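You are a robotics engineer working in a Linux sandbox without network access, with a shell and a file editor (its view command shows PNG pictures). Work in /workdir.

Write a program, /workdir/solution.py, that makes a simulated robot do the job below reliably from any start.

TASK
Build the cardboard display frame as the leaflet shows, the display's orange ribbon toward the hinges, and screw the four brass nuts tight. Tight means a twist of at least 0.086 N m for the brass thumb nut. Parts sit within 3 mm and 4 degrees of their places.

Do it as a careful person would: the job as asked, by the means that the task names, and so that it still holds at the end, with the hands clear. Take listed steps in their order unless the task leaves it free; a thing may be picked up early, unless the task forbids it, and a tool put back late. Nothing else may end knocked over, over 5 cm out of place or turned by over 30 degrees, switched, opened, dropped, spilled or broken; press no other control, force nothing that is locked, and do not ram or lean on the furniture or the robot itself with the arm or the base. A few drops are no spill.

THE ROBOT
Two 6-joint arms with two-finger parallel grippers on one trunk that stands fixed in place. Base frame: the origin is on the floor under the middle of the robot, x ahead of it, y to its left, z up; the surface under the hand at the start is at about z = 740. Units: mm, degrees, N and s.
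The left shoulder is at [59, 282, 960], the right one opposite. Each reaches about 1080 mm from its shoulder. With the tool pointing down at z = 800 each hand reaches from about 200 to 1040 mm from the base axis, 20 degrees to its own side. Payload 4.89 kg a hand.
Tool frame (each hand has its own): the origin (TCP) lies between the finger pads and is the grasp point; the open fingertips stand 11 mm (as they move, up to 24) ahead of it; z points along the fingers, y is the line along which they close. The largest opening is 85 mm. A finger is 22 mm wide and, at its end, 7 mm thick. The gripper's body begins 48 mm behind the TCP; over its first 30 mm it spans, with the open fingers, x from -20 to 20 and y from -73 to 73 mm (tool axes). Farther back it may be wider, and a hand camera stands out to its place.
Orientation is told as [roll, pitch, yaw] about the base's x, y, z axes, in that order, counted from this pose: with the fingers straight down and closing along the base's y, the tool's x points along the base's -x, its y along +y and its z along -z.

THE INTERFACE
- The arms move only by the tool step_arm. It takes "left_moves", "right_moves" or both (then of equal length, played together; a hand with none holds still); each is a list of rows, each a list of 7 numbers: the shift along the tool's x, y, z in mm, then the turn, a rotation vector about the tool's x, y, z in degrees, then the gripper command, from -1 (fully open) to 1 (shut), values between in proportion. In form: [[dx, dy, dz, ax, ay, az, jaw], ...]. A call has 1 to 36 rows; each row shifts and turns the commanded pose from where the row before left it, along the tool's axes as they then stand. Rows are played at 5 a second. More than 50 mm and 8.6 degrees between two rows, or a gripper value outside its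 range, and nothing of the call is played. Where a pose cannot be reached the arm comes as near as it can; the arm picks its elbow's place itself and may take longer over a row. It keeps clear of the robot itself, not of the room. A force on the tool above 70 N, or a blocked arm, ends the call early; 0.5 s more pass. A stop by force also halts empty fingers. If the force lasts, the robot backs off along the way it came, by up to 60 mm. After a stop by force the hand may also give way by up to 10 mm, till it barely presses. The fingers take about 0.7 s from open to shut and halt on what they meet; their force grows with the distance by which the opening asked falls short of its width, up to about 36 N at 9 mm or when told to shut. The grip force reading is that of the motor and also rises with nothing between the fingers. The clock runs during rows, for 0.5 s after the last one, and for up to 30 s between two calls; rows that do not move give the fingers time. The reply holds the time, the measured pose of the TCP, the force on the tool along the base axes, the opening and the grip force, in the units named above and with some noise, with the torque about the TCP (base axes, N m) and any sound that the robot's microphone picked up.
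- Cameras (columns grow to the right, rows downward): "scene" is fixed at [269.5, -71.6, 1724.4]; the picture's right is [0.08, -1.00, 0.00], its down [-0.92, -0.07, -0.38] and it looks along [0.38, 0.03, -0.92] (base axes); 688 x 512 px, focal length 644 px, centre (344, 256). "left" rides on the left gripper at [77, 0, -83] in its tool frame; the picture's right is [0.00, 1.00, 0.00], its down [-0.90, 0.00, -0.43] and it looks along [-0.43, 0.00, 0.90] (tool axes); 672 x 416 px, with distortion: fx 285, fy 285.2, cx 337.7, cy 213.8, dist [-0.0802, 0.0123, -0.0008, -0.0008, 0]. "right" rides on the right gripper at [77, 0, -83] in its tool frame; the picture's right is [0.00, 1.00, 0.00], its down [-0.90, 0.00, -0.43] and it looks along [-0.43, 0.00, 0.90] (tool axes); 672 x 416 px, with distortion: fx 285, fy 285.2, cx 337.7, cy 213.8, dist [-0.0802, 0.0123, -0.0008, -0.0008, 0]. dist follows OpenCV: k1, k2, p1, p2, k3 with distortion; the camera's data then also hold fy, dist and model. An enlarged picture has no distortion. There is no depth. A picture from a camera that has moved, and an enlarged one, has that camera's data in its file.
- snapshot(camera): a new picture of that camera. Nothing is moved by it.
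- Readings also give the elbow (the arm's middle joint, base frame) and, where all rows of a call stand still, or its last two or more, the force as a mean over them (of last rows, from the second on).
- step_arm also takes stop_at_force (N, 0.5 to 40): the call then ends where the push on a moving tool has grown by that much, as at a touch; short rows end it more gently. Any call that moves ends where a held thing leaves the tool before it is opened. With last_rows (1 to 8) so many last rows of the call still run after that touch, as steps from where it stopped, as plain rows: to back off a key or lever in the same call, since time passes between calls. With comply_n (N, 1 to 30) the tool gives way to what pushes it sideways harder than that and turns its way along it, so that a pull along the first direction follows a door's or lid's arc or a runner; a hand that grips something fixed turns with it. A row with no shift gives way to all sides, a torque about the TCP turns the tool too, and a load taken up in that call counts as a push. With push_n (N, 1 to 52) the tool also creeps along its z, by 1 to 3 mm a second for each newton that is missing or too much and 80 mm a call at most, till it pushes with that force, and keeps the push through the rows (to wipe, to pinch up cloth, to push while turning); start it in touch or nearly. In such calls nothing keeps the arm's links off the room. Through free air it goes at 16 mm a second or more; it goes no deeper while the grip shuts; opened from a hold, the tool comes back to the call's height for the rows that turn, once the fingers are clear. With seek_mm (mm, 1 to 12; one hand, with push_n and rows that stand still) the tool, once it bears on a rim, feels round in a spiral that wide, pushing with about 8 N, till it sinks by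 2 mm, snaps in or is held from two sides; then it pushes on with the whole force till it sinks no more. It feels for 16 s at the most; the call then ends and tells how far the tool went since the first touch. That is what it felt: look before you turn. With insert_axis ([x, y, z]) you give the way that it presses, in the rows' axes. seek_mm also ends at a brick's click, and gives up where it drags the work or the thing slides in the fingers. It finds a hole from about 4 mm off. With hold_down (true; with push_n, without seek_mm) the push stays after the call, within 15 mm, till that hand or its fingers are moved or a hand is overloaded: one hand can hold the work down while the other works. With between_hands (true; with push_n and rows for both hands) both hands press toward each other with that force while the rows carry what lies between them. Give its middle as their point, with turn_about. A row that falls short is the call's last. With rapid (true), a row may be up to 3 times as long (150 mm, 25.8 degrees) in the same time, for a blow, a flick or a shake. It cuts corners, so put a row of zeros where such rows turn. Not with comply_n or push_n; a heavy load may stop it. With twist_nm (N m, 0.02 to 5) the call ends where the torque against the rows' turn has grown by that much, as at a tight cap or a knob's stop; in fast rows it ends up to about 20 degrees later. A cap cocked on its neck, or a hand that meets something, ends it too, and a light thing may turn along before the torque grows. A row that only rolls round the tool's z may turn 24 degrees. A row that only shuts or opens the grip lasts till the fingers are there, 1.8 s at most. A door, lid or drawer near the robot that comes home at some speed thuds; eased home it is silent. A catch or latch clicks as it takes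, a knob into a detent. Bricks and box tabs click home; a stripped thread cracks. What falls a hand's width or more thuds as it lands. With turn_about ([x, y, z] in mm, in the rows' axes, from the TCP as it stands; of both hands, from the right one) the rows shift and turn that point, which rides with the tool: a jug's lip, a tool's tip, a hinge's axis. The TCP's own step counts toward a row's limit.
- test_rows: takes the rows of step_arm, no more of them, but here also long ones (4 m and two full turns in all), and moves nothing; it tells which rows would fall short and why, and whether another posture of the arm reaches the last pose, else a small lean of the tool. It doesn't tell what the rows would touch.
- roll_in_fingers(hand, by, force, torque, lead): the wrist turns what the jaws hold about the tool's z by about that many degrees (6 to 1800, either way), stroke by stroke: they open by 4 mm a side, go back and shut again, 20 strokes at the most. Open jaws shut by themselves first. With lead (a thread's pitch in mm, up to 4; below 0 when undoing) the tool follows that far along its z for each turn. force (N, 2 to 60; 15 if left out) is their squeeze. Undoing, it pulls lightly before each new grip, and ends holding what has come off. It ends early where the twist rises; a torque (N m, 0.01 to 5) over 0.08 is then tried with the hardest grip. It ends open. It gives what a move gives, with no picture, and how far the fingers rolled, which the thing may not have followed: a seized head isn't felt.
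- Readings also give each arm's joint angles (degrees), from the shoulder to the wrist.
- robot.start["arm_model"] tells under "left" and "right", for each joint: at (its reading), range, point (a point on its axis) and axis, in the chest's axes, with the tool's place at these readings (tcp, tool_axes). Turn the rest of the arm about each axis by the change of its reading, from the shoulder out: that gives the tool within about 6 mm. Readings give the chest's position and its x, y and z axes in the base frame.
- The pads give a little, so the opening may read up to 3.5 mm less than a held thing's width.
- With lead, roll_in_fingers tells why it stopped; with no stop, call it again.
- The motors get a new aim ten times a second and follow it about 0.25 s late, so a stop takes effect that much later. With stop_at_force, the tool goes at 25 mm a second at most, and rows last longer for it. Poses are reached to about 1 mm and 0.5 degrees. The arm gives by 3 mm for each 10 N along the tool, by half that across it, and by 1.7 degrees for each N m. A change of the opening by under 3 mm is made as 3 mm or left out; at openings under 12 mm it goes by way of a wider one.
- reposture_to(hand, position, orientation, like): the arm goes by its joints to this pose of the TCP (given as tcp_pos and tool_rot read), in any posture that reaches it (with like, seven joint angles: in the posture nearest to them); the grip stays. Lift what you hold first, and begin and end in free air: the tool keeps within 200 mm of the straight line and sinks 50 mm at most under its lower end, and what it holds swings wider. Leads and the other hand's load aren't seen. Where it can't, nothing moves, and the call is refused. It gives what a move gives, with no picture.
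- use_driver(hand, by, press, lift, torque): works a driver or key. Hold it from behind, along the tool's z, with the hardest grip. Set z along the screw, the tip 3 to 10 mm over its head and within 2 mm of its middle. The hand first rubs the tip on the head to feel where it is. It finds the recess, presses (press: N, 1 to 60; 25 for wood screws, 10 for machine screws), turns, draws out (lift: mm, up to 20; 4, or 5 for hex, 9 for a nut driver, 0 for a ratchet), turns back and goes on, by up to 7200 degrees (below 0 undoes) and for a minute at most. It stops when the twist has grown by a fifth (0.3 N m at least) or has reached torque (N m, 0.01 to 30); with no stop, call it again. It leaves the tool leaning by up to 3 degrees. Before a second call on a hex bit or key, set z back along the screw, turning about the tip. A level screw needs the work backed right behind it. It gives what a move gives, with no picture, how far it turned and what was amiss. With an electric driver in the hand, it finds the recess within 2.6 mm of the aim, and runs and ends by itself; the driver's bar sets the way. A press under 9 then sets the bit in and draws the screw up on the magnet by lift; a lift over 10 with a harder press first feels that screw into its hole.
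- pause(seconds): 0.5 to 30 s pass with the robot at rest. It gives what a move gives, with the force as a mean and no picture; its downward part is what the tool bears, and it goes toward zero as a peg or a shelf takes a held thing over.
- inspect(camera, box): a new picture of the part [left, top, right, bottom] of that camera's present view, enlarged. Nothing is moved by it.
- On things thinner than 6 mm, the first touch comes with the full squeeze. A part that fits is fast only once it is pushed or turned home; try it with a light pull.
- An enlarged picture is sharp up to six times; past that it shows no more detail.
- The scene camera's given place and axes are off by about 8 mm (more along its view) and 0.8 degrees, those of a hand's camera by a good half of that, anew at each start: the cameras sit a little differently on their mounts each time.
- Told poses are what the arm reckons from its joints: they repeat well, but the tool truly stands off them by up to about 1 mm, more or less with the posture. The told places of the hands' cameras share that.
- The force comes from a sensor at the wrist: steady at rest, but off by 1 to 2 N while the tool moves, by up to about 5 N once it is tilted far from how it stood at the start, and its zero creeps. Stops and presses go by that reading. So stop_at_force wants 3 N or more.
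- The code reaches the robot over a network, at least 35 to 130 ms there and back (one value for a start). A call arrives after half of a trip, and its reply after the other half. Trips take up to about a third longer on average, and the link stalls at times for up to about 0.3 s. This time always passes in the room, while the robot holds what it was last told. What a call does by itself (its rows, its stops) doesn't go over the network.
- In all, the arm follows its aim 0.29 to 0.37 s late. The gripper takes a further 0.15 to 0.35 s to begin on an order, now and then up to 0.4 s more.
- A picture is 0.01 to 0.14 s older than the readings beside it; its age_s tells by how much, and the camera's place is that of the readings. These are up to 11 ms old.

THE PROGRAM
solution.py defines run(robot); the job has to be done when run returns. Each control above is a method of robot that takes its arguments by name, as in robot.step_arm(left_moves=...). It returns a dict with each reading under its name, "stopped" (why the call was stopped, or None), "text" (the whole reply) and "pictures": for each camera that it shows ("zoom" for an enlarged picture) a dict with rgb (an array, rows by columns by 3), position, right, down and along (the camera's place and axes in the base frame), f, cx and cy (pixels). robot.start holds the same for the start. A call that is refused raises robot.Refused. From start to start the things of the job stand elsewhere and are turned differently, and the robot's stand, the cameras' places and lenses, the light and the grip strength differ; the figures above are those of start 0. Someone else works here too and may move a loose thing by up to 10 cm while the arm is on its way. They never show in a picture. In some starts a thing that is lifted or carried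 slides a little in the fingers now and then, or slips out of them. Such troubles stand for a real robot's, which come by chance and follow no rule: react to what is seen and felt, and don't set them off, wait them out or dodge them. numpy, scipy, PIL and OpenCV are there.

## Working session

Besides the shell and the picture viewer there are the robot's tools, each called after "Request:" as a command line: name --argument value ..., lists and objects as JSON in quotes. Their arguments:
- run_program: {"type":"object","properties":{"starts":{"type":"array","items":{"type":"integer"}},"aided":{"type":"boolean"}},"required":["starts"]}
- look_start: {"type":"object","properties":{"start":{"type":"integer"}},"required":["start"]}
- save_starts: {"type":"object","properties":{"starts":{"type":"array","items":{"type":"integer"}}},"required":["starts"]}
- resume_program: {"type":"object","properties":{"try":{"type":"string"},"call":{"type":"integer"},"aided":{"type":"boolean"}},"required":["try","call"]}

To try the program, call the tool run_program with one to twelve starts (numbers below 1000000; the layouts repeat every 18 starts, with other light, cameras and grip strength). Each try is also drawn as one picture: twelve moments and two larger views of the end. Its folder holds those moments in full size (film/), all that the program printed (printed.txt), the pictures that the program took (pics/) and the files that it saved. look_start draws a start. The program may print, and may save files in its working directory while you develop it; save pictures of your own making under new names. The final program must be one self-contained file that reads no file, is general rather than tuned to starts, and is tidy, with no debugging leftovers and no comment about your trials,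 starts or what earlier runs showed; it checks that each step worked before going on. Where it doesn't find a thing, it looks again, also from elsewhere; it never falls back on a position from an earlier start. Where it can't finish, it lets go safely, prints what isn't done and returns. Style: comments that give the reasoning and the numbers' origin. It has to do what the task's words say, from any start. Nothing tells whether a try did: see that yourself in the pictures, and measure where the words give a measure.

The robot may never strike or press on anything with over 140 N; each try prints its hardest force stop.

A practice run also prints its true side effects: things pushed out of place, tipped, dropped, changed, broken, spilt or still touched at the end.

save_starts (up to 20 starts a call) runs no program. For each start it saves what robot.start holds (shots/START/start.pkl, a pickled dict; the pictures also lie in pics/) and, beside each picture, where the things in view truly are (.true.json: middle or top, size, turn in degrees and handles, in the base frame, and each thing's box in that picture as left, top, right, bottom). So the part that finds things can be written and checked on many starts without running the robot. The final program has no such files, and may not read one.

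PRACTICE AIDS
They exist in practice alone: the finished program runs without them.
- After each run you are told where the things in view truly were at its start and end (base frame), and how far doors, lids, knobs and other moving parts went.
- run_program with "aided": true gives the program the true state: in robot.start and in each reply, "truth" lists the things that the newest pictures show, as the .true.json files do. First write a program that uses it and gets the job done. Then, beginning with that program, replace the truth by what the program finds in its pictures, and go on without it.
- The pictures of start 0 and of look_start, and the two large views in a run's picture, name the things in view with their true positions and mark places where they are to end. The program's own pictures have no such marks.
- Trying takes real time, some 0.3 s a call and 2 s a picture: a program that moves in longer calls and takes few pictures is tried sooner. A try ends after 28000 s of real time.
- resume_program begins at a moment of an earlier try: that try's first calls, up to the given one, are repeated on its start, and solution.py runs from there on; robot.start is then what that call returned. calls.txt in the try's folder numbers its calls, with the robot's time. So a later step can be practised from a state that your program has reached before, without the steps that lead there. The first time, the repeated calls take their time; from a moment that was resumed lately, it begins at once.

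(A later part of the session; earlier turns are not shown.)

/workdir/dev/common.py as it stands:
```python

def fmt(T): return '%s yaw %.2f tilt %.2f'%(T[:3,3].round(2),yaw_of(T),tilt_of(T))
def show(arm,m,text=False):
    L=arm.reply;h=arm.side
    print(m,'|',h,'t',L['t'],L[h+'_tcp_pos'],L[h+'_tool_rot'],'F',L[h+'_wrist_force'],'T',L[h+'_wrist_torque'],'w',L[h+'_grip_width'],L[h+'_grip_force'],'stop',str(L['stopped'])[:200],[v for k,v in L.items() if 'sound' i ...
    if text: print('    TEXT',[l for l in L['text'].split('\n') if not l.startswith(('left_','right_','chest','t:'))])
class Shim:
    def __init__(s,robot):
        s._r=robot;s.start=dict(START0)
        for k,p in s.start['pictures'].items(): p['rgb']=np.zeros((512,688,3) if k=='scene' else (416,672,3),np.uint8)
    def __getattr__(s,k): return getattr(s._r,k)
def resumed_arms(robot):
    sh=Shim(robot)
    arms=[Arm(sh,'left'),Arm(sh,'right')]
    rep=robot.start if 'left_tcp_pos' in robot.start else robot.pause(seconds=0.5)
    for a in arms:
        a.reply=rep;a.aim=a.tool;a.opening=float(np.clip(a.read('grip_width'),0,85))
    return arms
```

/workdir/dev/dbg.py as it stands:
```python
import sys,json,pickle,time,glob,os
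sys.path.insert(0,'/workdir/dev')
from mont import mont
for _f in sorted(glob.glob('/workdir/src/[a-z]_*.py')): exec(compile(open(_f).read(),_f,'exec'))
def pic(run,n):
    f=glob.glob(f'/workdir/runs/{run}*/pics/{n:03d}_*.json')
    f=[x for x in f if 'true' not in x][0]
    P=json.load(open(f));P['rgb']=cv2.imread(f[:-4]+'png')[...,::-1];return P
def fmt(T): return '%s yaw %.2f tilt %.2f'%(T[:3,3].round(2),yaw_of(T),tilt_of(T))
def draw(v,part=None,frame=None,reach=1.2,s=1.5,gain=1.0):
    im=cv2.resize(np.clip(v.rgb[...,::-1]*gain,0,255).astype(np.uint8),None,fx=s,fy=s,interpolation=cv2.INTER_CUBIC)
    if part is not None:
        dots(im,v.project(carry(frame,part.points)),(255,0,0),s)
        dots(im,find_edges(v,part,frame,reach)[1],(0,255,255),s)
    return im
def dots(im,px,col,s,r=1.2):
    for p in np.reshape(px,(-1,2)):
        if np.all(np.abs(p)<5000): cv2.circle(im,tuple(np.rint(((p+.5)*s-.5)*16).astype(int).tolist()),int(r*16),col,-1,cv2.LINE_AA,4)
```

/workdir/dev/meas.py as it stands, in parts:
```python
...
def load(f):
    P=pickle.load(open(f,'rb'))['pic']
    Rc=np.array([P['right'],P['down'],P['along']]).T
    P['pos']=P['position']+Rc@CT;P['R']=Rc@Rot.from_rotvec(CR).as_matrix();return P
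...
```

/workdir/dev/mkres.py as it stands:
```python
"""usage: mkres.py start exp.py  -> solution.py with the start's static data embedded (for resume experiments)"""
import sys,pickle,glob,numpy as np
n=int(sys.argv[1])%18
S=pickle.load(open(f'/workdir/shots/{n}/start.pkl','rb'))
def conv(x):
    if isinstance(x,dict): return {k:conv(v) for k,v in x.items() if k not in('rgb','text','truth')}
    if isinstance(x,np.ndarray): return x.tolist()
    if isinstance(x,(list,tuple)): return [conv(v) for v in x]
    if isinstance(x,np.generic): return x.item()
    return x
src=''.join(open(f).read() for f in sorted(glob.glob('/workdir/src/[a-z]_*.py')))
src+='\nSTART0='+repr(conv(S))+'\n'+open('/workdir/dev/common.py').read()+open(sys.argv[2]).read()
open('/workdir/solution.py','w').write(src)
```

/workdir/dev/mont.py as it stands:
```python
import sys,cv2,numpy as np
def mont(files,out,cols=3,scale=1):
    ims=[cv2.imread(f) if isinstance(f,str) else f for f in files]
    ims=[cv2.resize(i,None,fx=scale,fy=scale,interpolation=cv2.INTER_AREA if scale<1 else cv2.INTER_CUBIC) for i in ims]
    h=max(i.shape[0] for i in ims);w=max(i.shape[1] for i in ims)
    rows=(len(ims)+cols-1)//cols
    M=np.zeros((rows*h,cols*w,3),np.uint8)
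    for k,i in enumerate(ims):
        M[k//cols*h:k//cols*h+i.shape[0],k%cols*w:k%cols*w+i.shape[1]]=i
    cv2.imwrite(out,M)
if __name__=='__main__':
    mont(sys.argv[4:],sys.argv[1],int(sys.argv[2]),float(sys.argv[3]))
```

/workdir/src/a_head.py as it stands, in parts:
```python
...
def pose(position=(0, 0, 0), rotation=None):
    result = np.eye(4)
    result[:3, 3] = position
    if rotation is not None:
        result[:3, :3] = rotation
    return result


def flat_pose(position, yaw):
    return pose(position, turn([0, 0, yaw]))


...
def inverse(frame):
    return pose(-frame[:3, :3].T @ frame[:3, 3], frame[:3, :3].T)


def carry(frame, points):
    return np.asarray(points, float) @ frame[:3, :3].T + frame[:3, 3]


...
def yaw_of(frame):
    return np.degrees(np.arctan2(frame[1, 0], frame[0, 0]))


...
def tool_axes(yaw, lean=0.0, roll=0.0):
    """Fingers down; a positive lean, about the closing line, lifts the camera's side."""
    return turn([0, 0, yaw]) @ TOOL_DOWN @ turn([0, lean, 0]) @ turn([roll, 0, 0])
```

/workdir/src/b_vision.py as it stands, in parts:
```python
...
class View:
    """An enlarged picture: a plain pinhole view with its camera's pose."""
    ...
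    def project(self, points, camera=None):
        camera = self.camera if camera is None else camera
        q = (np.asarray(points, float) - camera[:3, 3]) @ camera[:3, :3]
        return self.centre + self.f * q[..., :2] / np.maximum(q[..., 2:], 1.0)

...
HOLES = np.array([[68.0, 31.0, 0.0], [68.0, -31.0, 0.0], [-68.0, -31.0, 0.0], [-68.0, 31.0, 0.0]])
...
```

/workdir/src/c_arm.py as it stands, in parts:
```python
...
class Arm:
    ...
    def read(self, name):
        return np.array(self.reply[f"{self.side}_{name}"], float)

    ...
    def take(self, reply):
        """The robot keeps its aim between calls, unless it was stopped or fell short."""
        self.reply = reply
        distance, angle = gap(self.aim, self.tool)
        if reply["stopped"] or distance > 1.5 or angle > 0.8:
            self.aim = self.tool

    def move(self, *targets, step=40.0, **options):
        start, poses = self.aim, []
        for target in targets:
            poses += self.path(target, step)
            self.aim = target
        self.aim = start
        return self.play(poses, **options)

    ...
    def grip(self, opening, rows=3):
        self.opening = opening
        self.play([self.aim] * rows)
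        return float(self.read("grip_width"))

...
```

```bash
cd /workdir; cat runs/011_start4/printed.txt | cut -c1-250 | tail -n +38 | paste - - | sed -E 's/step \| right t [0-9.]+ //; s/stop None \[\]//; s/oak back//; s/brass thu//'; python dev/mont.py view/a.png 3 0.8 $(ls runs/011_start4/pics/*zoom.png | sed -n '4p;5p;10p;20p;28p;31p')
```

```text
    [(' ', [630.0, -66.0, 756.0], -44.0), ('', [653.0, -141.0, 771.0], 145.0)]	[652.2, -140.8, 790.2] [0.0, -0.3, 117.6] F [0.2, -0.7, 0.6] T [0.09, -0.01, 0.06] w 15.6 31.3 
    [(' ', [630.0, -66.0, 756.0], -44.0), ('', [653.0, -141.0, 771.0], 137.0)]	[652.2, -140.7, 790.1] [0.0, -0.3, 109.7] F [0.3, -0.9, 0.9] T [0.04, -0.03, 0.08] w 16.0 31.5 
    [(' ', [630.0, -66.0, 756.0], -44.0), ('', [653.0, -141.0, 771.0], 134.0)]	[652.0, -140.7, 789.9] [0.0, -0.3, 101.9] F [-0.2, -0.1, 0.9] T [0.03, -0.06, 0.06] w 16.0 31.7 
    [(' ', [630.0, -66.0, 756.0], -44.0), ('', [652.0, -141.0, 771.0], 133.0)]	[652.4, -140.3, 789.3] [0.1, -0.1, 93.7] F [-0.2, 1.0, 1.3] T [-0.12, -0.02, 0.06] w 15.6 32.0 
    [(' ', [630.0, -66.0, 756.0], -44.0), ('', [652.0, -141.0, 771.0], 132.0)]	[652.2, -139.8, 789.5] [0.1, -0.2, 85.9] F [-2.1, 1.3, 0.8] T [0.1, 0.0, 0.09] w 15.1 31.4 
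    [(' ', [630.0, -66.0, 756.0], -44.0), ('', [652.0, -141.0, 771.0], 131.0)]	[652.4, -139.8, 789.8] [0.1, 0.0, 77.6] F [-2.4, 0.7, 0.7] T [0.12, -0.1, 0.09] w 15.6 31.7 
    [(' ', [630.0, -66.0, 756.0], -44.0), ('', [652.0, -141.0, 771.0], 127.0)]	[652.2, -140.4, 789.3] [0.2, -0.2, 69.8] F [-2.0, 1.0, 0.5] T [0.08, 0.0, 0.08] w 15.6 32.0 
    [(' ', [630.0, -67.0, 756.0], -44.0), ('', [652.0, -142.0, 771.0], 121.0)]	[652.5, -140.4, 789.3] [0.3, -0.2, 61.9] F [-2.0, 1.0, 0.8] T [0.03, 0.05, 0.1] w 15.6 31.8 
    [(' ', [630.0, -67.0, 756.0], -44.0), ('', [652.0, -142.0, 771.0], 115.0)]	[652.2, -140.5, 789.6] [0.1, -0.1, 53.8] F [-1.0, 0.0, 0.8] T [-0.14, -0.07, 0.11] w 16.0 31.9 
    [(' ', [630.0, -67.0, 756.0], -45.0), ('', [651.0, -142.0, 771.0], 109.0)]	[652.2, -141.1, 789.6] [0.0, -0.2, 45.7] F [-0.6, -1.1, 0.3] T [-0.02, -0.1, 0.12] w 16.0 31.5 
    [(' ', [630.0, -67.0, 756.0], -45.0), ('', [650.0, -143.0, 771.0], 102.0)]	[652.5, -141.2, 789.6] [0.0, 0.1, 37.7] F [-0.4, -2.9, 0.8] T [-0.01, -0.05, 0.14] w 16.0 31.8 
    [(' ', [630.0, -67.0, 756.0], -45.0), ('', [651.0, -142.0, 771.0], 100.0)]	[652.8, -141.1, 790.0] [-0.1, 0.2, 30.0] F [-0.4, -2.7, 0.3] T [-0.09, 0.06, 0.17] w 15.6 32.0 
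    [(' ', [630.0, -67.0, 756.0], -45.0), ('', [651.0, -142.0, 772.0], 99.0)]	[652.7, -141.5, 789.9] [0.0, 0.1, 21.9] F [0.1, -3.8, 0.7] T [0.02, 0.08, 0.13] w 15.6 31.3 
    [(' ', [630.0, -66.0, 756.0], -44.0), ('', [651.0, -142.0, 771.0], 98.0)]	[652.8, -141.4, 790.1] [-0.1, 0.1, 13.9] F [-0.7, -3.8, 0.4] T [0.06, -0.01, 0.15] w 15.6 32.1 
    [(' ', [630.0, -66.0, 756.0], -44.0), ('', [651.0, -141.0, 771.0], 95.0)]	[652.8, -141.4, 790.1] [-0.2, 0.1, 5.7] F [-0.6, -2.5, 0.3] T [-0.04, 0.01, 0.12] w 16.0 31.6 
    TEXT ["right joints allow a turn about the tool's z of: [160.0, -180.0]"]	    [(' ', [630.0, -66.0, 756.0], -44.0), ('', [652.0, -141.0, 771.0], 94.0)]
```

View /workdir/view/a.png

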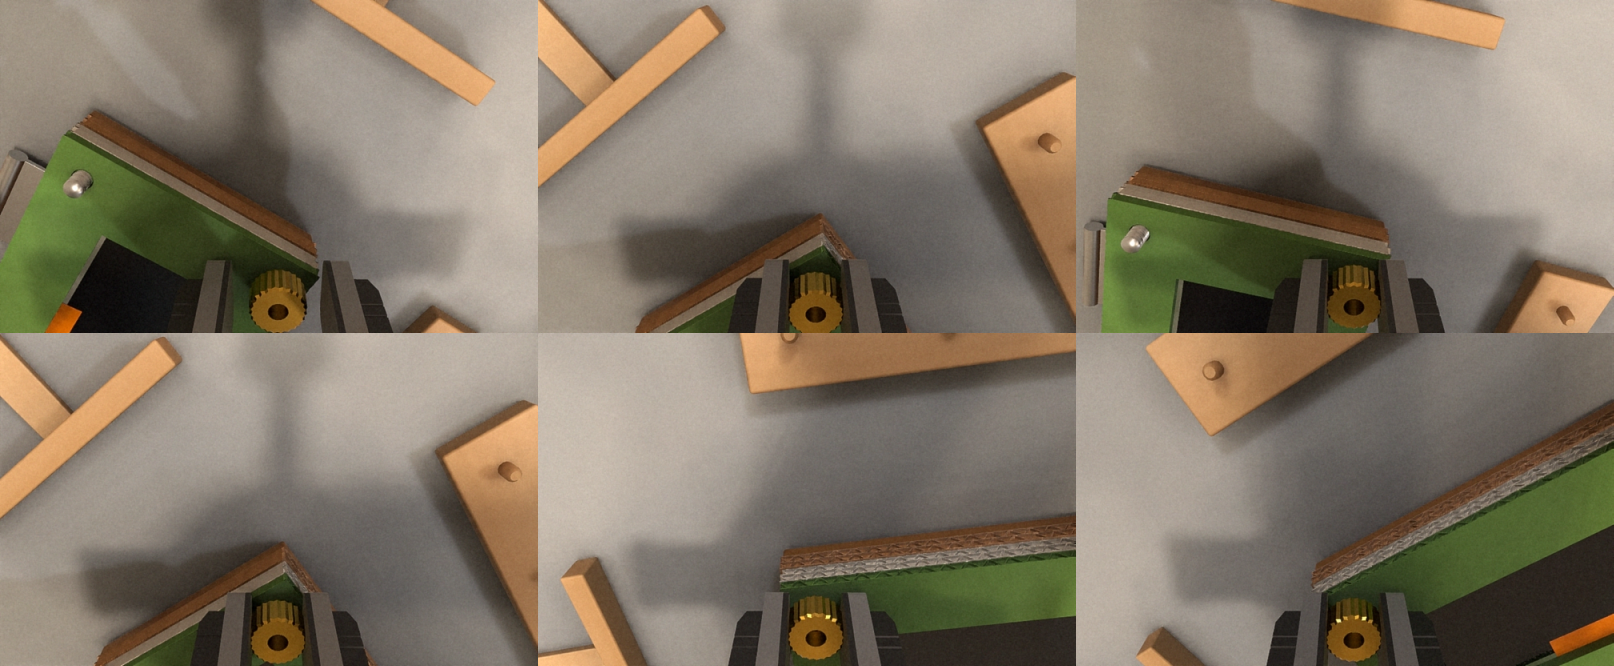

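```bash
cd /workdir; sed -n '298,318p' runs/011_start4/calls.txt; cat > dev/e9.py <<'EOF'
def tru(robot,arm,s):
    r=robot.inspect(camera=arm.side,box=[200,100,480,300])
    print('   ',[ (t['name'][:9],t['centre'],t['yaw']) for t in r.get('truth',[]) if ('nut' in t['name'] and abs(t['centre'][0]-s[0])<20 and abs(t['centre'][1]-s[1])<20) or 'oak' in t['name']])
def jaw(w): return 1-2*w/85
def run(robot):
    L,R=resumed_arms(robot)
    arm=R
    plate=flat_pose([624.4,-70.85,746.2],-43.7)
    s=carry(plate,HOLES[1])
    b=13.5
    for k in range(3):
        arm.reply=robot.step_arm(right_moves=[[0,0,0,0,0,12,1]]*8+[[0,0,0,0,0,0,1]]*0);show(arm,'turn96');tru(robot,R,s)
    arm.aim=arm.tool
    arm.grip(26,4)
    arm.move(pose(arm.aim[:3,3],tool_axes(b+156)))
    arm.reply=robot.step_arm(right_moves=[[0,0,0,0,0,0,1]]*5);show(arm,'shut');tru(robot,R,s)
    for k in range(5):
        arm.reply=robot.step_arm(right_moves=[[0,0,0,0,0,6,1]]);show(arm,'step');tru(robot,R,s)
    arm.reply=robot.step_arm(right_moves=[[0,0,0,0,0,24,1]]*8);show(arm,'turn192');tru(robot,R,s)
    for tq in (0.15,0.25):
        arm.take(robot.roll_in_fingers(hand='right',by=150,force=36,torque=tq,lead=0.8));show(arm,'roll',True);tru(robot,R,s)
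EOF
python dev/mkres.py 4 dev/e9.py
```

```text
298 290.7 s inspect
299 292.6 s step_arm
300 298.1 s step_arm
301 303.0 s step_arm
302 307.5 s step_arm
303 307.5 s inspect
304 312.0 s step_arm
305 316.5 s step_arm
306 316.5 s inspect
307 321.0 s step_arm
308 325.5 s step_arm
309 325.6 s inspect
310 328.2 s step_arm
311 328.2 s inspect
312 330.1 s step_arm
313 332.4 s step_arm
314 334.5 s step_arm
315 334.5 s inspect
316 335.8 s step_arm
317 335.9 s inspect
318 337.2 s step_arm
```

Request:
resume_program --try "011_start4" --call 315 --aided true

```text
start 4: the program ran to its end; ended at 365 s after 27 calls; force stops 0; side effects: frame sheet is still touched; frame back nut is still touched; picture: runs/012_start4/film.png
truly, at the start (base frame, mm): oak back plate middle [628.0, -64.0, 756.0], turned -44.0 degrees; brown spacer sheet middle [426.0, -8.0, 754.0], turned -47.0 degrees; brown spacer sheet middle [837.0, -128.0, 754.0], turned -41.0 degrees; white frame sheet middle [766.0, -211.0, 754.0], turned -42.0 degrees; white frame sheet middle [509.0, 65.0, 754.0], turned -47.0 degrees; green bezel sheet middle [591.0, 138.0, 754.0], turned -48.0 degrees; display panel middle [725.0, 6.0, 747.0], turned -54.0 degrees; brass thumb nut middle [479.0, -165.0, 746.0], turned -100.0 degrees; brass thumb nut middle [394.0, -105.0, 746.0], turned -57.0 degrees; brass thumb nut middle [712.0, -272.0, 746.0], turned -60.0 degrees; brass thumb nut middle [624.0, -311.0, 746.0], turned -87.0 degrees; sheet rest middle [509.0, 65.0, 746.0], turned -48.0 degrees; frame leaflet middle [826.0, 136.0, 873.0], turned -46.0 degrees; mailer left front ear middle [833.0, -496.0, 741.0], turned to -0.0 degrees (shut 90.0, open 0.0); mailer left inner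 wall middle [839.0, -379.0, 741.0], turned to 0.0 degrees (shut 90.0, open 0.0); mailer left wall top middle [863.0, -403.0, 741.0], turned to 0.0 degrees (shut 90.0, open 0.0)
truly, at the end (base frame, mm): oak back plate middle [623.0, -55.0, 756.0], turned -46.0 degrees; brown spacer sheet middle [617.0, -61.0, 749.0], turned -46.0 degrees; brown spacer sheet middle [617.0, -61.0, 752.0], turned -46.0 degrees; white frame sheet middle [617.0, -61.0, 760.0], turned -46.0 degrees; white frame sheet middle [617.0, -60.0, 756.0], turned -46.0 degrees; green bezel sheet middle [617.0, -60.0, 763.0], turned -46.0 degrees; display panel middle [617.0, -61.0, 754.0], turned -46.0 degrees; brass thumb nut middle [479.0, -165.0, 746.0], turned -100.0 degrees; brass thumb nut middle [394.0, -105.0, 746.0], turned -57.0 degrees; brass thumb nut middle [642.0, -131.0, 771.0], turned 80.0 degrees; brass thumb nut middle [624.0, -311.0, 746.0], turned -87.0 degrees; sheet rest middle [509.0, 65.0, 746.0], turned -48.0 degrees; peg strip middle [552.0, -148.0, 747.0], turned -45.0 degrees; sheet rest middle [801.0, -170.0, 746.0], turned -40.0 degrees; computer box middle [902.0, -280.0, 748.0], turned -42.0 degrees; frame leaflet middle [826.0, 136.0, 873.0], turned -46.0 degrees
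truly, parts that move: mailer left front ear turns from 90 (shut) to 0 (open) degrees: -0 at the start, -0 to -0 on the way, -0 at the end; mailer left inner wall turns from 90 (shut) to 0 (open) degrees: 0 at the start, 0 to 0 on the way, 0 at the end; mailer left wall top turns from 90 (shut) to 0 (open) degrees: 0 at the start, 0 to 0 on the way, 0 at the end
.0, -141.0, 772.0], 103.0)]
turn96 | right t 341.5 [652.2, -140.5, 789.6] [-0.1, 0.2, -124.1] F [-0.5, 0.6, 1.3] T [0.12, -0.07, 0.13] w 15.6 32.1 stop None []
    [('oak back ', [630.0, -66.0, 756.0], -44.0), ('brass thu', [651.0, -142.0, 771.0], 94.0)]
shut | right t 354.5 [652.7, -141.7, 790.0] [0.4, 0.1, 169.5] F [-0.2, -2.3, 1.6] T [-0.08, -0.11, 0.04] w 15.6 32.1 stop None []
    [('oak back ', [630.0, -66.0, 756.0], -44.0), ('brass thu', [652.0, -141.0, 771.0], 94.0)]
step | right t 355.4 [653.0, -141.7, 790.0] [0.5, 0.1, 163.8] F [0.1, -3.2, 0.6] T [-0.1, 0.04, 0.15] w 15.6 31.7 stop None []
    [('oak back ', [630.0, -66.0, 756.0], -44.0), ('brass thu', [652.0, -141.0, 771.0], 93.0)]
step | right t 356.4 [652.4, -141.5, 789.9] [0.2, 0.2, 157.7] F [0.1, -3.1, 0.0] T [-0.12, 0.02, 0.11] w 16.0 31.6 stop None []
    [('oak back ', [630.0, -66.0, 756.0], -44.0), ('brass thu', [652.0, -141.0, 771.0], 92.0)]
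step | right t 357.3 [652.5, -141.3, 789.9] [0.4, 0.2, 151.5] F [-0.2, -2.6, 0.7] T [-0.13, 0.05, 0.12] w 16.0 31.6 stop None []
    [('oak back ', [630.0, -66.0, 756.0], -44.0), ('brass thu', [652.0, -141.0, 771.0], 91.0)]
step | right t 358.2 [652.2, -141.2, 789.8] [0.3, 0.2, 145.6] F [0.3, -0.4, 0.5] T [0.01, 0.01, 0.09] w 16.0 31.6 stop None []
    [('oak back ', [630.0, -66.0, 756.0], -44.0), ('brass thu', [652.0, -141.0, 771.0], 90.0)]
step | right t 359.2 [652.1, -140.8, 789.2] [0.2, 0.1, 139.8] F [-2.8, -0.2, 0.9] T [0.15, -0.04, 0.13] w 15.6 32.0 stop None []
    [('oak back ', [630.0, -65.0, 756.0], -44.0), ('brass thu', [653.0, -141.0, 771.0], 90.0)]
turn192 | right t 361.5 [654.9, -144.4, 791.1] [-0.2, -0.7, -52.7] F [4.9, -8.7, 1.2] T [-0.19, -0.1, 0.02] w 0.0 22.3 stop None []
    [('oak back ', [623.0, -55.0, 756.0], -46.0), ('brass thu', [642.0, -131.0, 771.0], 79.0)]
roll | right t 363.1 [655.3, -144.4, 790.7] [-0.2, -0.4, -52.8] F [0.4, -0.4, 0.4] T [-0.05, -0.02, 0.0] w 0.0 25.4 stop the grip shut on nothing []
    TEXT ['fingers rolled: 0.0', 'strokes: 0', 'stopped: the grip shut on nothing']
    [('oak back ', [623.0, -55.0, 756.0], -46.0), ('brass thu', [642.0, -131.0, 771.0], 80.0)]
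roll | right t 365.3 [655.3, -144.4, 790.7] [-0.2, -0.4, -52.7] F [0.8, -0.4, 0.5] T [-0.11, -0.04, 0.0] w 0.0 25.9 stop the jaws are shut, and hold nothing []
    TEXT ['fingers rolled: 0.0', 'strokes: 0', 'stopped: the jaws are shut, and hold nothing']
    [('oak back ', [623.0, -55.0, 756.0], -46.0), ('brass thu', [642.0, -131.0, 771.0], 80.0)]
```

```bash
cd /workdir; cat runs/012_start4/printed.txt | cut -c1-250 | head -50
```

```text
turn96 | right t 336.9 [652.6, -140.9, 789.5] [0.1, -0.1, 67.7] F [-3.2, -0.8, 0.5] T [-0.01, -0.01, 0.2] w 16.0 32.0 stop None []
    [('oak back ', [630.0, -66.0, 756.0], -44.0), ('brass thu', [652.0, -141.0, 771.0], 124.0)]
turn96 | right t 339.2 [652.9, -142.9, 790.6] [-0.1, -0.4, -28.4] F [0.5, -6.7, 1.3] T [0.09, -0.04, 0.19] w 15.6 31.6 stop None []
    [('oak back ', [630.0, -66.0, 756.0], -44.0), ('brass thu', [651.0, -141.0, 772.0], 103.0)]
turn96 | right t 341.5 [652.2, -140.5, 789.6] [-0.1, 0.2, -124.1] F [-0.5, 0.6, 1.3] T [0.12, -0.07, 0.13] w 15.6 32.1 stop None []
    [('oak back ', [630.0, -66.0, 756.0], -44.0), ('brass thu', [651.0, -142.0, 771.0], 94.0)]
shut | right t 354.5 [652.7, -141.7, 790.0] [0.4, 0.1, 169.5] F [-0.2, -2.3, 1.6] T [-0.08, -0.11, 0.04] w 15.6 32.1 stop None []
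    [('oak back ', [630.0, -66.0, 756.0], -44.0), ('brass thu', [652.0, -141.0, 771.0], 94.0)]
step | right t 355.4 [653.0, -141.7, 790.0] [0.5, 0.1, 163.8] F [0.1, -3.2, 0.6] T [-0.1, 0.04, 0.15] w 15.6 31.7 stop None []
    [('oak back ', [630.0, -66.0, 756.0], -44.0), ('brass thu', [652.0, -141.0, 771.0], 93.0)]
step | right t 356.4 [652.4, -141.5, 789.9] [0.2, 0.2, 157.7] F [0.1, -3.1, 0.0] T [-0.12, 0.02, 0.11] w 16.0 31.6 stop None []
    [('oak back ', [630.0, -66.0, 756.0], -44.0), ('brass thu', [652.0, -141.0, 771.0], 92.0)]
step | right t 357.3 [652.5, -141.3, 789.9] [0.4, 0.2, 151.5] F [-0.2, -2.6, 0.7] T [-0.13, 0.05, 0.12] w 16.0 31.6 stop None []
    [('oak back ', [630.0, -66.0, 756.0], -44.0), ('brass thu', [652.0, -141.0, 771.0], 91.0)]
step | right t 358.2 [652.2, -141.2, 789.8] [0.3, 0.2, 145.6] F [0.3, -0.4, 0.5] T [0.01, 0.01, 0.09] w 16.0 31.6 stop None []
    [('oak back ', [630.0, -66.0, 756.0], -44.0), ('brass thu', [652.0, -141.0, 771.0], 90.0)]
step | right t 359.2 [652.1, -140.8, 789.2] [0.2, 0.1, 139.8] F [-2.8, -0.2, 0.9] T [0.15, -0.04, 0.13] w 15.6 32.0 stop None []
    [('oak back ', [630.0, -65.0, 756.0], -44.0), ('brass thu', [653.0, -141.0, 771.0], 90.0)]
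turn192 | right t 361.5 [654.9, -144.4, 791.1] [-0.2, -0.7, -52.7] F [4.9, -8.7, 1.2] T [-0.19, -0.1, 0.02] w 0.0 22.3 stop None []
    [('oak back ', [623.0, -55.0, 756.0], -46.0), ('brass thu', [642.0, -131.0, 771.0], 79.0)]
roll | right t 363.1 [655.3, -144.4, 790.7] [-0.2, -0.4, -52.8] F [0.4, -0.4, 0.4] T [-0.05, -0.02, 0.0] w 0.0 25.4 stop the grip shut on nothing []
    TEXT ['fingers rolled: 0.0', 'strokes: 0', 'stopped: the grip shut on nothing']
    [('oak back ', [623.0, -55.0, 756.0], -46.0), ('brass thu', [642.0, -131.0, 771.0], 80.0)]
roll | right t 365.3 [655.3, -144.4, 790.7] [-0.2, -0.4, -52.7] F [0.8, -0.4, 0.5] T [-0.11, -0.04, 0.0] w 0.0 25.9 stop the jaws are shut, and hold nothing []
    TEXT ['fingers rolled: 0.0', 'strokes: 0', 'stopped: the jaws are shut, and hold nothing']
    [('oak back ', [623.0, -55.0, 756.0], -46.0), ('brass thu', [642.0, -131.0, 771.0], 80.0)]
```

```bash
cd /workdir; cat > dev/e9.py <<'EOF'
def tru(robot,arm,s):
    r=robot.inspect(camera=arm.side,box=[200,100,480,300])
    print('   ',[ (t['name'][:9],t['centre'],t['yaw']) for t in r.get('truth',[]) if ('nut' in t['name'] and abs(t['centre'][0]-s[0])<20 and abs(t['centre'][1]-s[1])<20) or 'oak' in t['name']])
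def jaw(w): return 1-2*w/85
def run(robot):
    L,R=resumed_arms(robot)
    arm=R
    plate=flat_pose([624.4,-70.85,746.2],-43.7)
    s=carry(plate,HOLES[1])
    b=13.5
    for tq in (0.1,0.13,0.17,0.25):
        arm.take(robot.roll_in_fingers(hand='right',by=180,force=36,torque=tq,lead=0.8));show(arm,'roll',True);tru(robot,R,s)
EOF
python dev/mkres.py 4 dev/e9.py
```

```text
(no output)
```

Request:
resume_program --try "011_start4" --call 315 --aided true

```text
start 4: the program ran to its end; ended at 384 s after 8 calls; force stops 0; side effects: frame sheet is still touched; picture: runs/013_start4/film.png
truly, at the start (base frame, mm): oak back plate middle [628.0, -64.0, 756.0], turned -44.0 degrees; brown spacer sheet middle [426.0, -8.0, 754.0], turned -47.0 degrees; brown spacer sheet middle [837.0, -128.0, 754.0], turned -41.0 degrees; white frame sheet middle [766.0, -211.0, 754.0], turned -42.0 degrees; white frame sheet middle [509.0, 65.0, 754.0], turned -47.0 degrees; green bezel sheet middle [591.0, 138.0, 754.0], turned -48.0 degrees; display panel middle [725.0, 6.0, 747.0], turned -54.0 degrees; brass thumb nut middle [479.0, -165.0, 746.0], turned -100.0 degrees; brass thumb nut middle [394.0, -105.0, 746.0], turned -57.0 degrees; brass thumb nut middle [712.0, -272.0, 746.0], turned -60.0 degrees; brass thumb nut middle [624.0, -311.0, 746.0], turned -87.0 degrees; sheet rest middle [509.0, 65.0, 746.0], turned -48.0 degrees; frame leaflet middle [826.0, 136.0, 873.0], turned -46.0 degrees; mailer left front ear middle [833.0, -496.0, 741.0], turned to -0.0 degrees (shut 90.0, open 0.0); mailer left inner wall middle [839.0, -379.0, 741.0], turned to 0.0 degrees (shut 90.0, open 0.0); mailer left wall top middle [863.0, -403.0,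 741.0], turned to 0.0 degrees (shut 90.0, open 0.0)
truly, at the end (base frame, mm): oak back plate middle [630.0, -66.0, 756.0], turned -44.0 degrees; brown spacer sheet middle [624.0, -73.0, 749.0], turned -44.0 degrees; brown spacer sheet middle [624.0, -73.0, 752.0], turned -44.0 degrees; white frame sheet middle [624.0, -72.0, 760.0], turned -44.0 degrees; white frame sheet middle [624.0, -72.0, 756.0], turned -44.0 degrees; green bezel sheet middle [624.0, -72.0, 763.0], turned -44.0 degrees; display panel middle [624.0, -73.0, 754.0], turned -44.0 degrees; brass thumb nut middle [479.0, -165.0, 746.0], turned -100.0 degrees; brass thumb nut middle [394.0, -105.0, 746.0], turned -57.0 degrees; brass thumb nut middle [651.0, -142.0, 771.0], turned 117.0 degrees; brass thumb nut middle [624.0, -311.0, 746.0], turned -87.0 degrees; sheet rest middle [509.0, 65.0, 746.0], turned -48.0 degrees; peg strip middle [552.0, -148.0, 747.0], turned -45.0 degrees; sheet rest middle [801.0, -170.0, 746.0], turned -40.0 degrees; computer box middle [902.0, -280.0, 748.0], turned -42.0 degrees; frame leaflet middle [826.0, 136.0, 873.0], turned -46.0 degrees
truly, parts that move: mailer left front ear turns from 90 (shut) to 0 (open) degrees: -0 at the start, -0 to -0 on the way, -0 at the end; mailer left inner wall turns from 90 (shut) to 0 (open) degrees: 0 at the start, 0 to 0 on the way, 0 at the end; mailer left wall top turns from 90 (shut) to 0 (open) degrees: 0 at the start, 0 to 0 on the way, 0 at the end
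roll | right t 346.7 [652.7, -140.4, 790.5] [-0.1, 0.1, 161.4] F [-0.6, -0.6, 0.4] T [0.07, -0.09, 0.0] w 24.8 0.1 stop the twist at the wrist rose to the torque asked for []
    TEXT ['fingers rolled: 1.0', 'strokes: 2', 'stopped: the twist at the wrist rose to the torque asked for']
    [('oak back ', [631.0, -65.0, 756.0], -43.0), ('brass thu', [653.0, -140.0, 771.0], 176.0)]
roll | right t 359.6 [652.6, -140.6, 791.3] [-0.2, 0.2, 150.1] F [0.2, 0.3, 0.9] T [-0.06, 0.02, -0.01] w 24.8 0.1 stop the twist at the wrist rose to the torque asked for []
    TEXT ['fingers rolled: 1.0', 'strokes: 2', 'stopped: the twist at the wrist rose to the torque asked for']
    [('oak back ', [630.0, -65.0, 756.0], -43.0), ('brass thu', [653.0, -140.0, 771.0], 165.0)]
roll | right t 373.1 [652.2, -140.6, 791.9] [-0.2, 0.2, 129.7] F [-0.2, -0.1, 0.3] T [0.0, -0.02, -0.01] w 24.8 0.0 stop the twist at the wrist rose to the torque asked for []
    TEXT ['fingers rolled: 8.0', 'strokes: 2', 'stopped: the twist at the wrist rose to the torque asked for']
    [('oak back ', [630.0, -66.0, 756.0], -43.0), ('brass thu', [653.0, -141.0, 771.0], 145.0)]
roll | right t 383.8 [652.3, -142.9, 791.6] [0.0, -0.1, -50.2] F [0.0, -0.4, 0.6] T [0.03, 0.0, -0.01] w 24.8 0.0 stop None []
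    TEXT ['fingers rolled: 180.0', 'strokes: 2']
    [('oak back ', [630.0, -66.0, 756.0], -44.0), ('brass thu', [651.0, -142.0, 771.0], 117.0)]
```

```bash
cd /workdir; cat runs/013_start4/printed.txt | cut -c1-250 | head -50
```

```text
roll | right t 346.7 [652.7, -140.4, 790.5] [-0.1, 0.1, 161.4] F [-0.6, -0.6, 0.4] T [0.07, -0.09, 0.0] w 24.8 0.1 stop the twist at the wrist rose to the torque asked for []
    TEXT ['fingers rolled: 1.0', 'strokes: 2', 'stopped: the twist at the wrist rose to the torque asked for']
    [('oak back ', [631.0, -65.0, 756.0], -43.0), ('brass thu', [653.0, -140.0, 771.0], 176.0)]
roll | right t 359.6 [652.6, -140.6, 791.3] [-0.2, 0.2, 150.1] F [0.2, 0.3, 0.9] T [-0.06, 0.02, -0.01] w 24.8 0.1 stop the twist at the wrist rose to the torque asked for []
    TEXT ['fingers rolled: 1.0', 'strokes: 2', 'stopped: the twist at the wrist rose to the torque asked for']
    [('oak back ', [630.0, -65.0, 756.0], -43.0), ('brass thu', [653.0, -140.0, 771.0], 165.0)]
roll | right t 373.1 [652.2, -140.6, 791.9] [-0.2, 0.2, 129.7] F [-0.2, -0.1, 0.3] T [0.0, -0.02, -0.01] w 24.8 0.0 stop the twist at the wrist rose to the torque asked for []
    TEXT ['fingers rolled: 8.0', 'strokes: 2', 'stopped: the twist at the wrist rose to the torque asked for']
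    [('oak back ', [630.0, -66.0, 756.0], -43.0), ('brass thu', [653.0, -141.0, 771.0], 145.0)]
roll | right t 383.8 [652.3, -142.9, 791.6] [0.0, -0.1, -50.2] F [0.0, -0.4, 0.6] T [0.03, 0.0, -0.01] w 24.8 0.0 stop None []
    TEXT ['fingers rolled: 180.0', 'strokes: 2']
    [('oak back ', [630.0, -66.0, 756.0], -44.0), ('brass thu', [651.0, -142.0, 771.0], 117.0)]
```

```bash
cd /workdir; cat > dev/lay.py <<'EOF'
exec(open('/workdir/dev/dbg.py').read())
for n in range(18):
    T=[]
    for c in ('scene','left','right'):
        for t in json.load(open(f'shots/{n}/pics/000_{c}.true.json'))['things']:
            if not any(u['name']==t['name'] and u['centre']==t['centre'] for u in T): T.append(t)
    p=[t for t in T if 'oak' in t['name']]
    lf=[t for t in T if 'frame leaflet' in t['name']]
    if not p: print(n,'no plate');continue
    P=flat_pose(p[0]['centre'],p[0]['yaw'])@pose([0,-8,0])
    s=f"{n} plate {P[:2,3].round()} {p[0]['yaw']}"
    if lf:
        Lf=flat_pose(lf[0]['centre'],lf[0]['yaw'])@pose([0,-96.5,0]); r=inverse(P)@Lf
        s+=f" foot {r[:2,3].round()} dyaw {yaw_of(r):.0f} size {lf[0]['size']}"
        s+=' nuts(leaflet frame) '+' '.join(str(carry(inverse(Lf),t['centre'])[:2].round().astype(int).tolist()) for t in T if 'nut' in t['name'])
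    print(s)
    print('     ',' '.join(t['name'][:5]+str(carry(inverse(P),t['centre'])[:2].round().astype(int).tolist()) for t in T if t['name'][:5] in('brown','white','green','displ','peg s')))
EOF
python dev/lay.py; python dev/mont.py view/a.png 4 0.62 $(for n in 1 2 3 5 7 9 10 11 13 14 15 17; do echo shots/$n/pics/000_scene.png; done)
```

```text
0 plate [603.  53.] -46.0
      brown[-177, -88] brown[173, 157] white[186, 48] white[-179, 23] green[-95, 158] displ[185, -146] peg s[8, -79]
1 plate [661.  29.] -28.0 foot [ 74. 200.] dyaw -14 size [420.0, 193.0, 265.0] nuts(leaflet frame) [-18, -108] [-11, -350] [-57, -384] [-66, -68]
      brown[-210, -48] brown[177, -78] white[158, -187] white[-179, 57] green[-146, 161] displ[163, 106] peg s[-32, -97]
2 plate [ 660. -126.] -43.0 foot [  2. 226.] dyaw -4 size [420.0, 193.0, 265.0] nuts(leaflet frame) [67, -311] [142, -378] [126, -342] [-57, -391]
      brown[-201, -76] brown[193, 71] white[199, -40] white[-189, 34] green[-179, 144] displ[-16, 149] peg s[-21, -101]
3 plate [716.  26.] -43.0
      brown[-181, -88] brown[195, 64] white[191, -46] white[-177, 22] green[-173, 131] displ[1, 118] peg s[4, -89]
4 plate [622. -70.] -44.0 foot [  0. 193.] dyaw -2 size [420.0, 193.0, 265.0] nuts(leaflet frame) [-25, -362] [-127, -382] [214, -269] [181, -359]
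      brown[-184, -92] brown[195, 107] white[201, -2] white[-175, 18] green[-167, 128] displ[21, 126]
5 plate [655.  46.] -45.0
      brown[-170, -116] brown[199, 49] white[199, -61] white[-171, -6] green[-170, 103] displ[25, 113]
6 plate [695. -16.] -52.0 foot [-54. 211.] dyaw 4 size [420.0, 193.0, 265.0] nuts(leaflet frame) [144, -375] [-30, -365] [5, -359] [-7, -407]
      brown[-172, -119] brown[169, 67] white[184, -42] white[-189, -11] green[-205, 98] displ[-8, 144] peg s[4, -96]
7 plate [725.  27.] -37.0 foot [ -3. 200.] dyaw -7 size [420.0, 193.0, 265.0] nuts(leaflet frame) [77, -352] [143, -338] [-51, -373] [-7, -369]
      brown[-206, -74] brown[199, 76] white[179, -32] white[-190, 35] green[-174, 144] displ[1, 141] peg s[-12, -95]
8 plate [654. -46.] -45.0
      brown[-190, -103] brown[175, 106] white[176, -4] white[-180, 7] green[-169, 116] displ[8, 106]
9 plate [688. 131.] -36.0
      brown[-206, -110] brown[188, 23] white[176, -86] white[-189, -1] green[-100, 143] displ[14, 125] peg s[-15, -93]
10 plate [724.  24.] -45.0
      brown[-176, -86] brown[193, 41] white[181, -68] white[-176, 24] green[-99, 130] displ[0, 115] peg s[0, -94]
11 plate [640.  96.] -41.0 foot [ 29. 229.] dyaw -11 size [420.0, 193.0, 265.0] nuts(leaflet frame) [-166, -82] [101, -44] [64, -342] [203, -320]
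      brown[-189, -96] brown[208, 66] white[203, -43] white[-180, 13] green[-42, 143] displ[19, 124] peg s[-13, -132]
12 plate [651.  10.] -43.0
      brown[-179, -66] brown[170, 144] white[176, 34] white[-176, 43] green[-127, 162] displ[-27, 153]
13 plate [635.   6.] -38.0
      brown[-204, -96] brown[191, 32] white[188, -79] white[-185, 12] green[-165, 120] displ[-3, 124] peg s[-14, -117]
14 plate [649. -35.] -51.0
      brown[-167, -140] brown[188, 70] white[193, -40] white[-178, -31] green[-188, 79] displ[-15, 126]
15 plate [739.  30.] -47.0 foot [-22. 226.] dyaw 1 size [420.0, 193.0, 265.0] nuts(leaflet frame) [199, -377] [-20, -428] [48, -397] [42, -371]
      brown[-192, -122] brown[187, 32] white[198, -78] white[-184, -12] green[-67, 149] displ[56, 141] peg s[-6, -104]
16 plate [623.   5.] -46.0 foot [-40. 195.] dyaw 1 size [420.0, 193.0, 265.0] nuts(leaflet frame) [-88, -368] [8, -357] [231, -91] [-34, -273]
      brown[-173, -103] brown[193, -3] white[185, -113] white[-173, 8] green[-172, 117] displ[54, 143] peg s[11, -109]
17 plate [680.  36.] -44.0 foot [ 24. 237.] dyaw -4 size [420.0, 193.0, 265.0] nuts(leaflet frame) [8, -60] [-80, -357] [30, -412] [111, -329]
      brown[-197, -73] brown[186, 86] white[188, -24] white[-195, 37] green[-193, 146] displ[-13, 115] peg s[-12, -72]
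```

View /workdir/view/a.png

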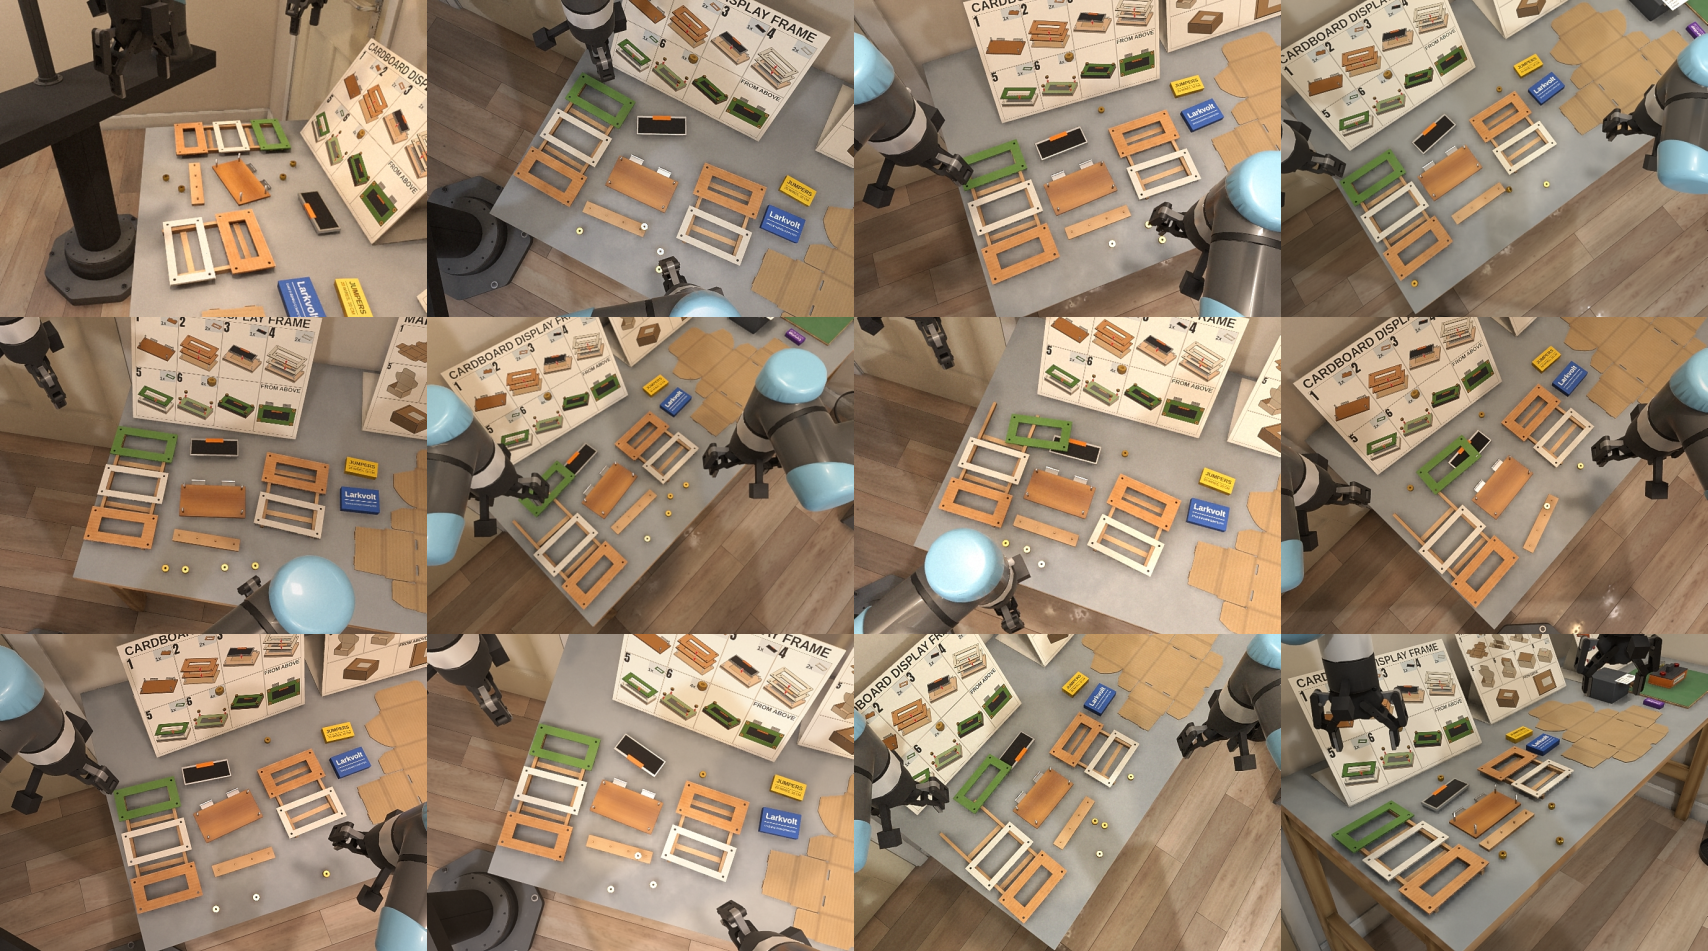

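```bash
cd /workdir; cat > dev/lf.py <<'EOF'
exec(open('/workdir/dev/dbg.py').read())
ims=[]
for n in (15,11,7,17):
    S=pickle.load(open(f'shots/{n}/start.pkl','rb'))
    v=View(S['pictures']['scene'])
    t=[t for c in ('scene','left','right') for t in json.load(open(f'shots/{n}/pics/000_{c}.true.json'))['things'] if 'frame leaflet' in t['name']][0]
    Lf=flat_pose([*t['centre'][:2],740],t['yaw'])@pose([0,-96.5,0])
    im=draw(v,s=1.2)
    for back,col in ((100,(255,0,0)),(134,(0,255,0)),(186,(0,0,255))):
        for sx in (-1,1):
            dots(im,v.project(carry(Lf,[[sx*210,back*k,265*k] for k in np.linspace(0,1,15)])),col,1.2,2)
    ims.append(im)
mont(ims,'view/a.png',2)
EOF
python dev/lf.py
```

```text
(no output)
```

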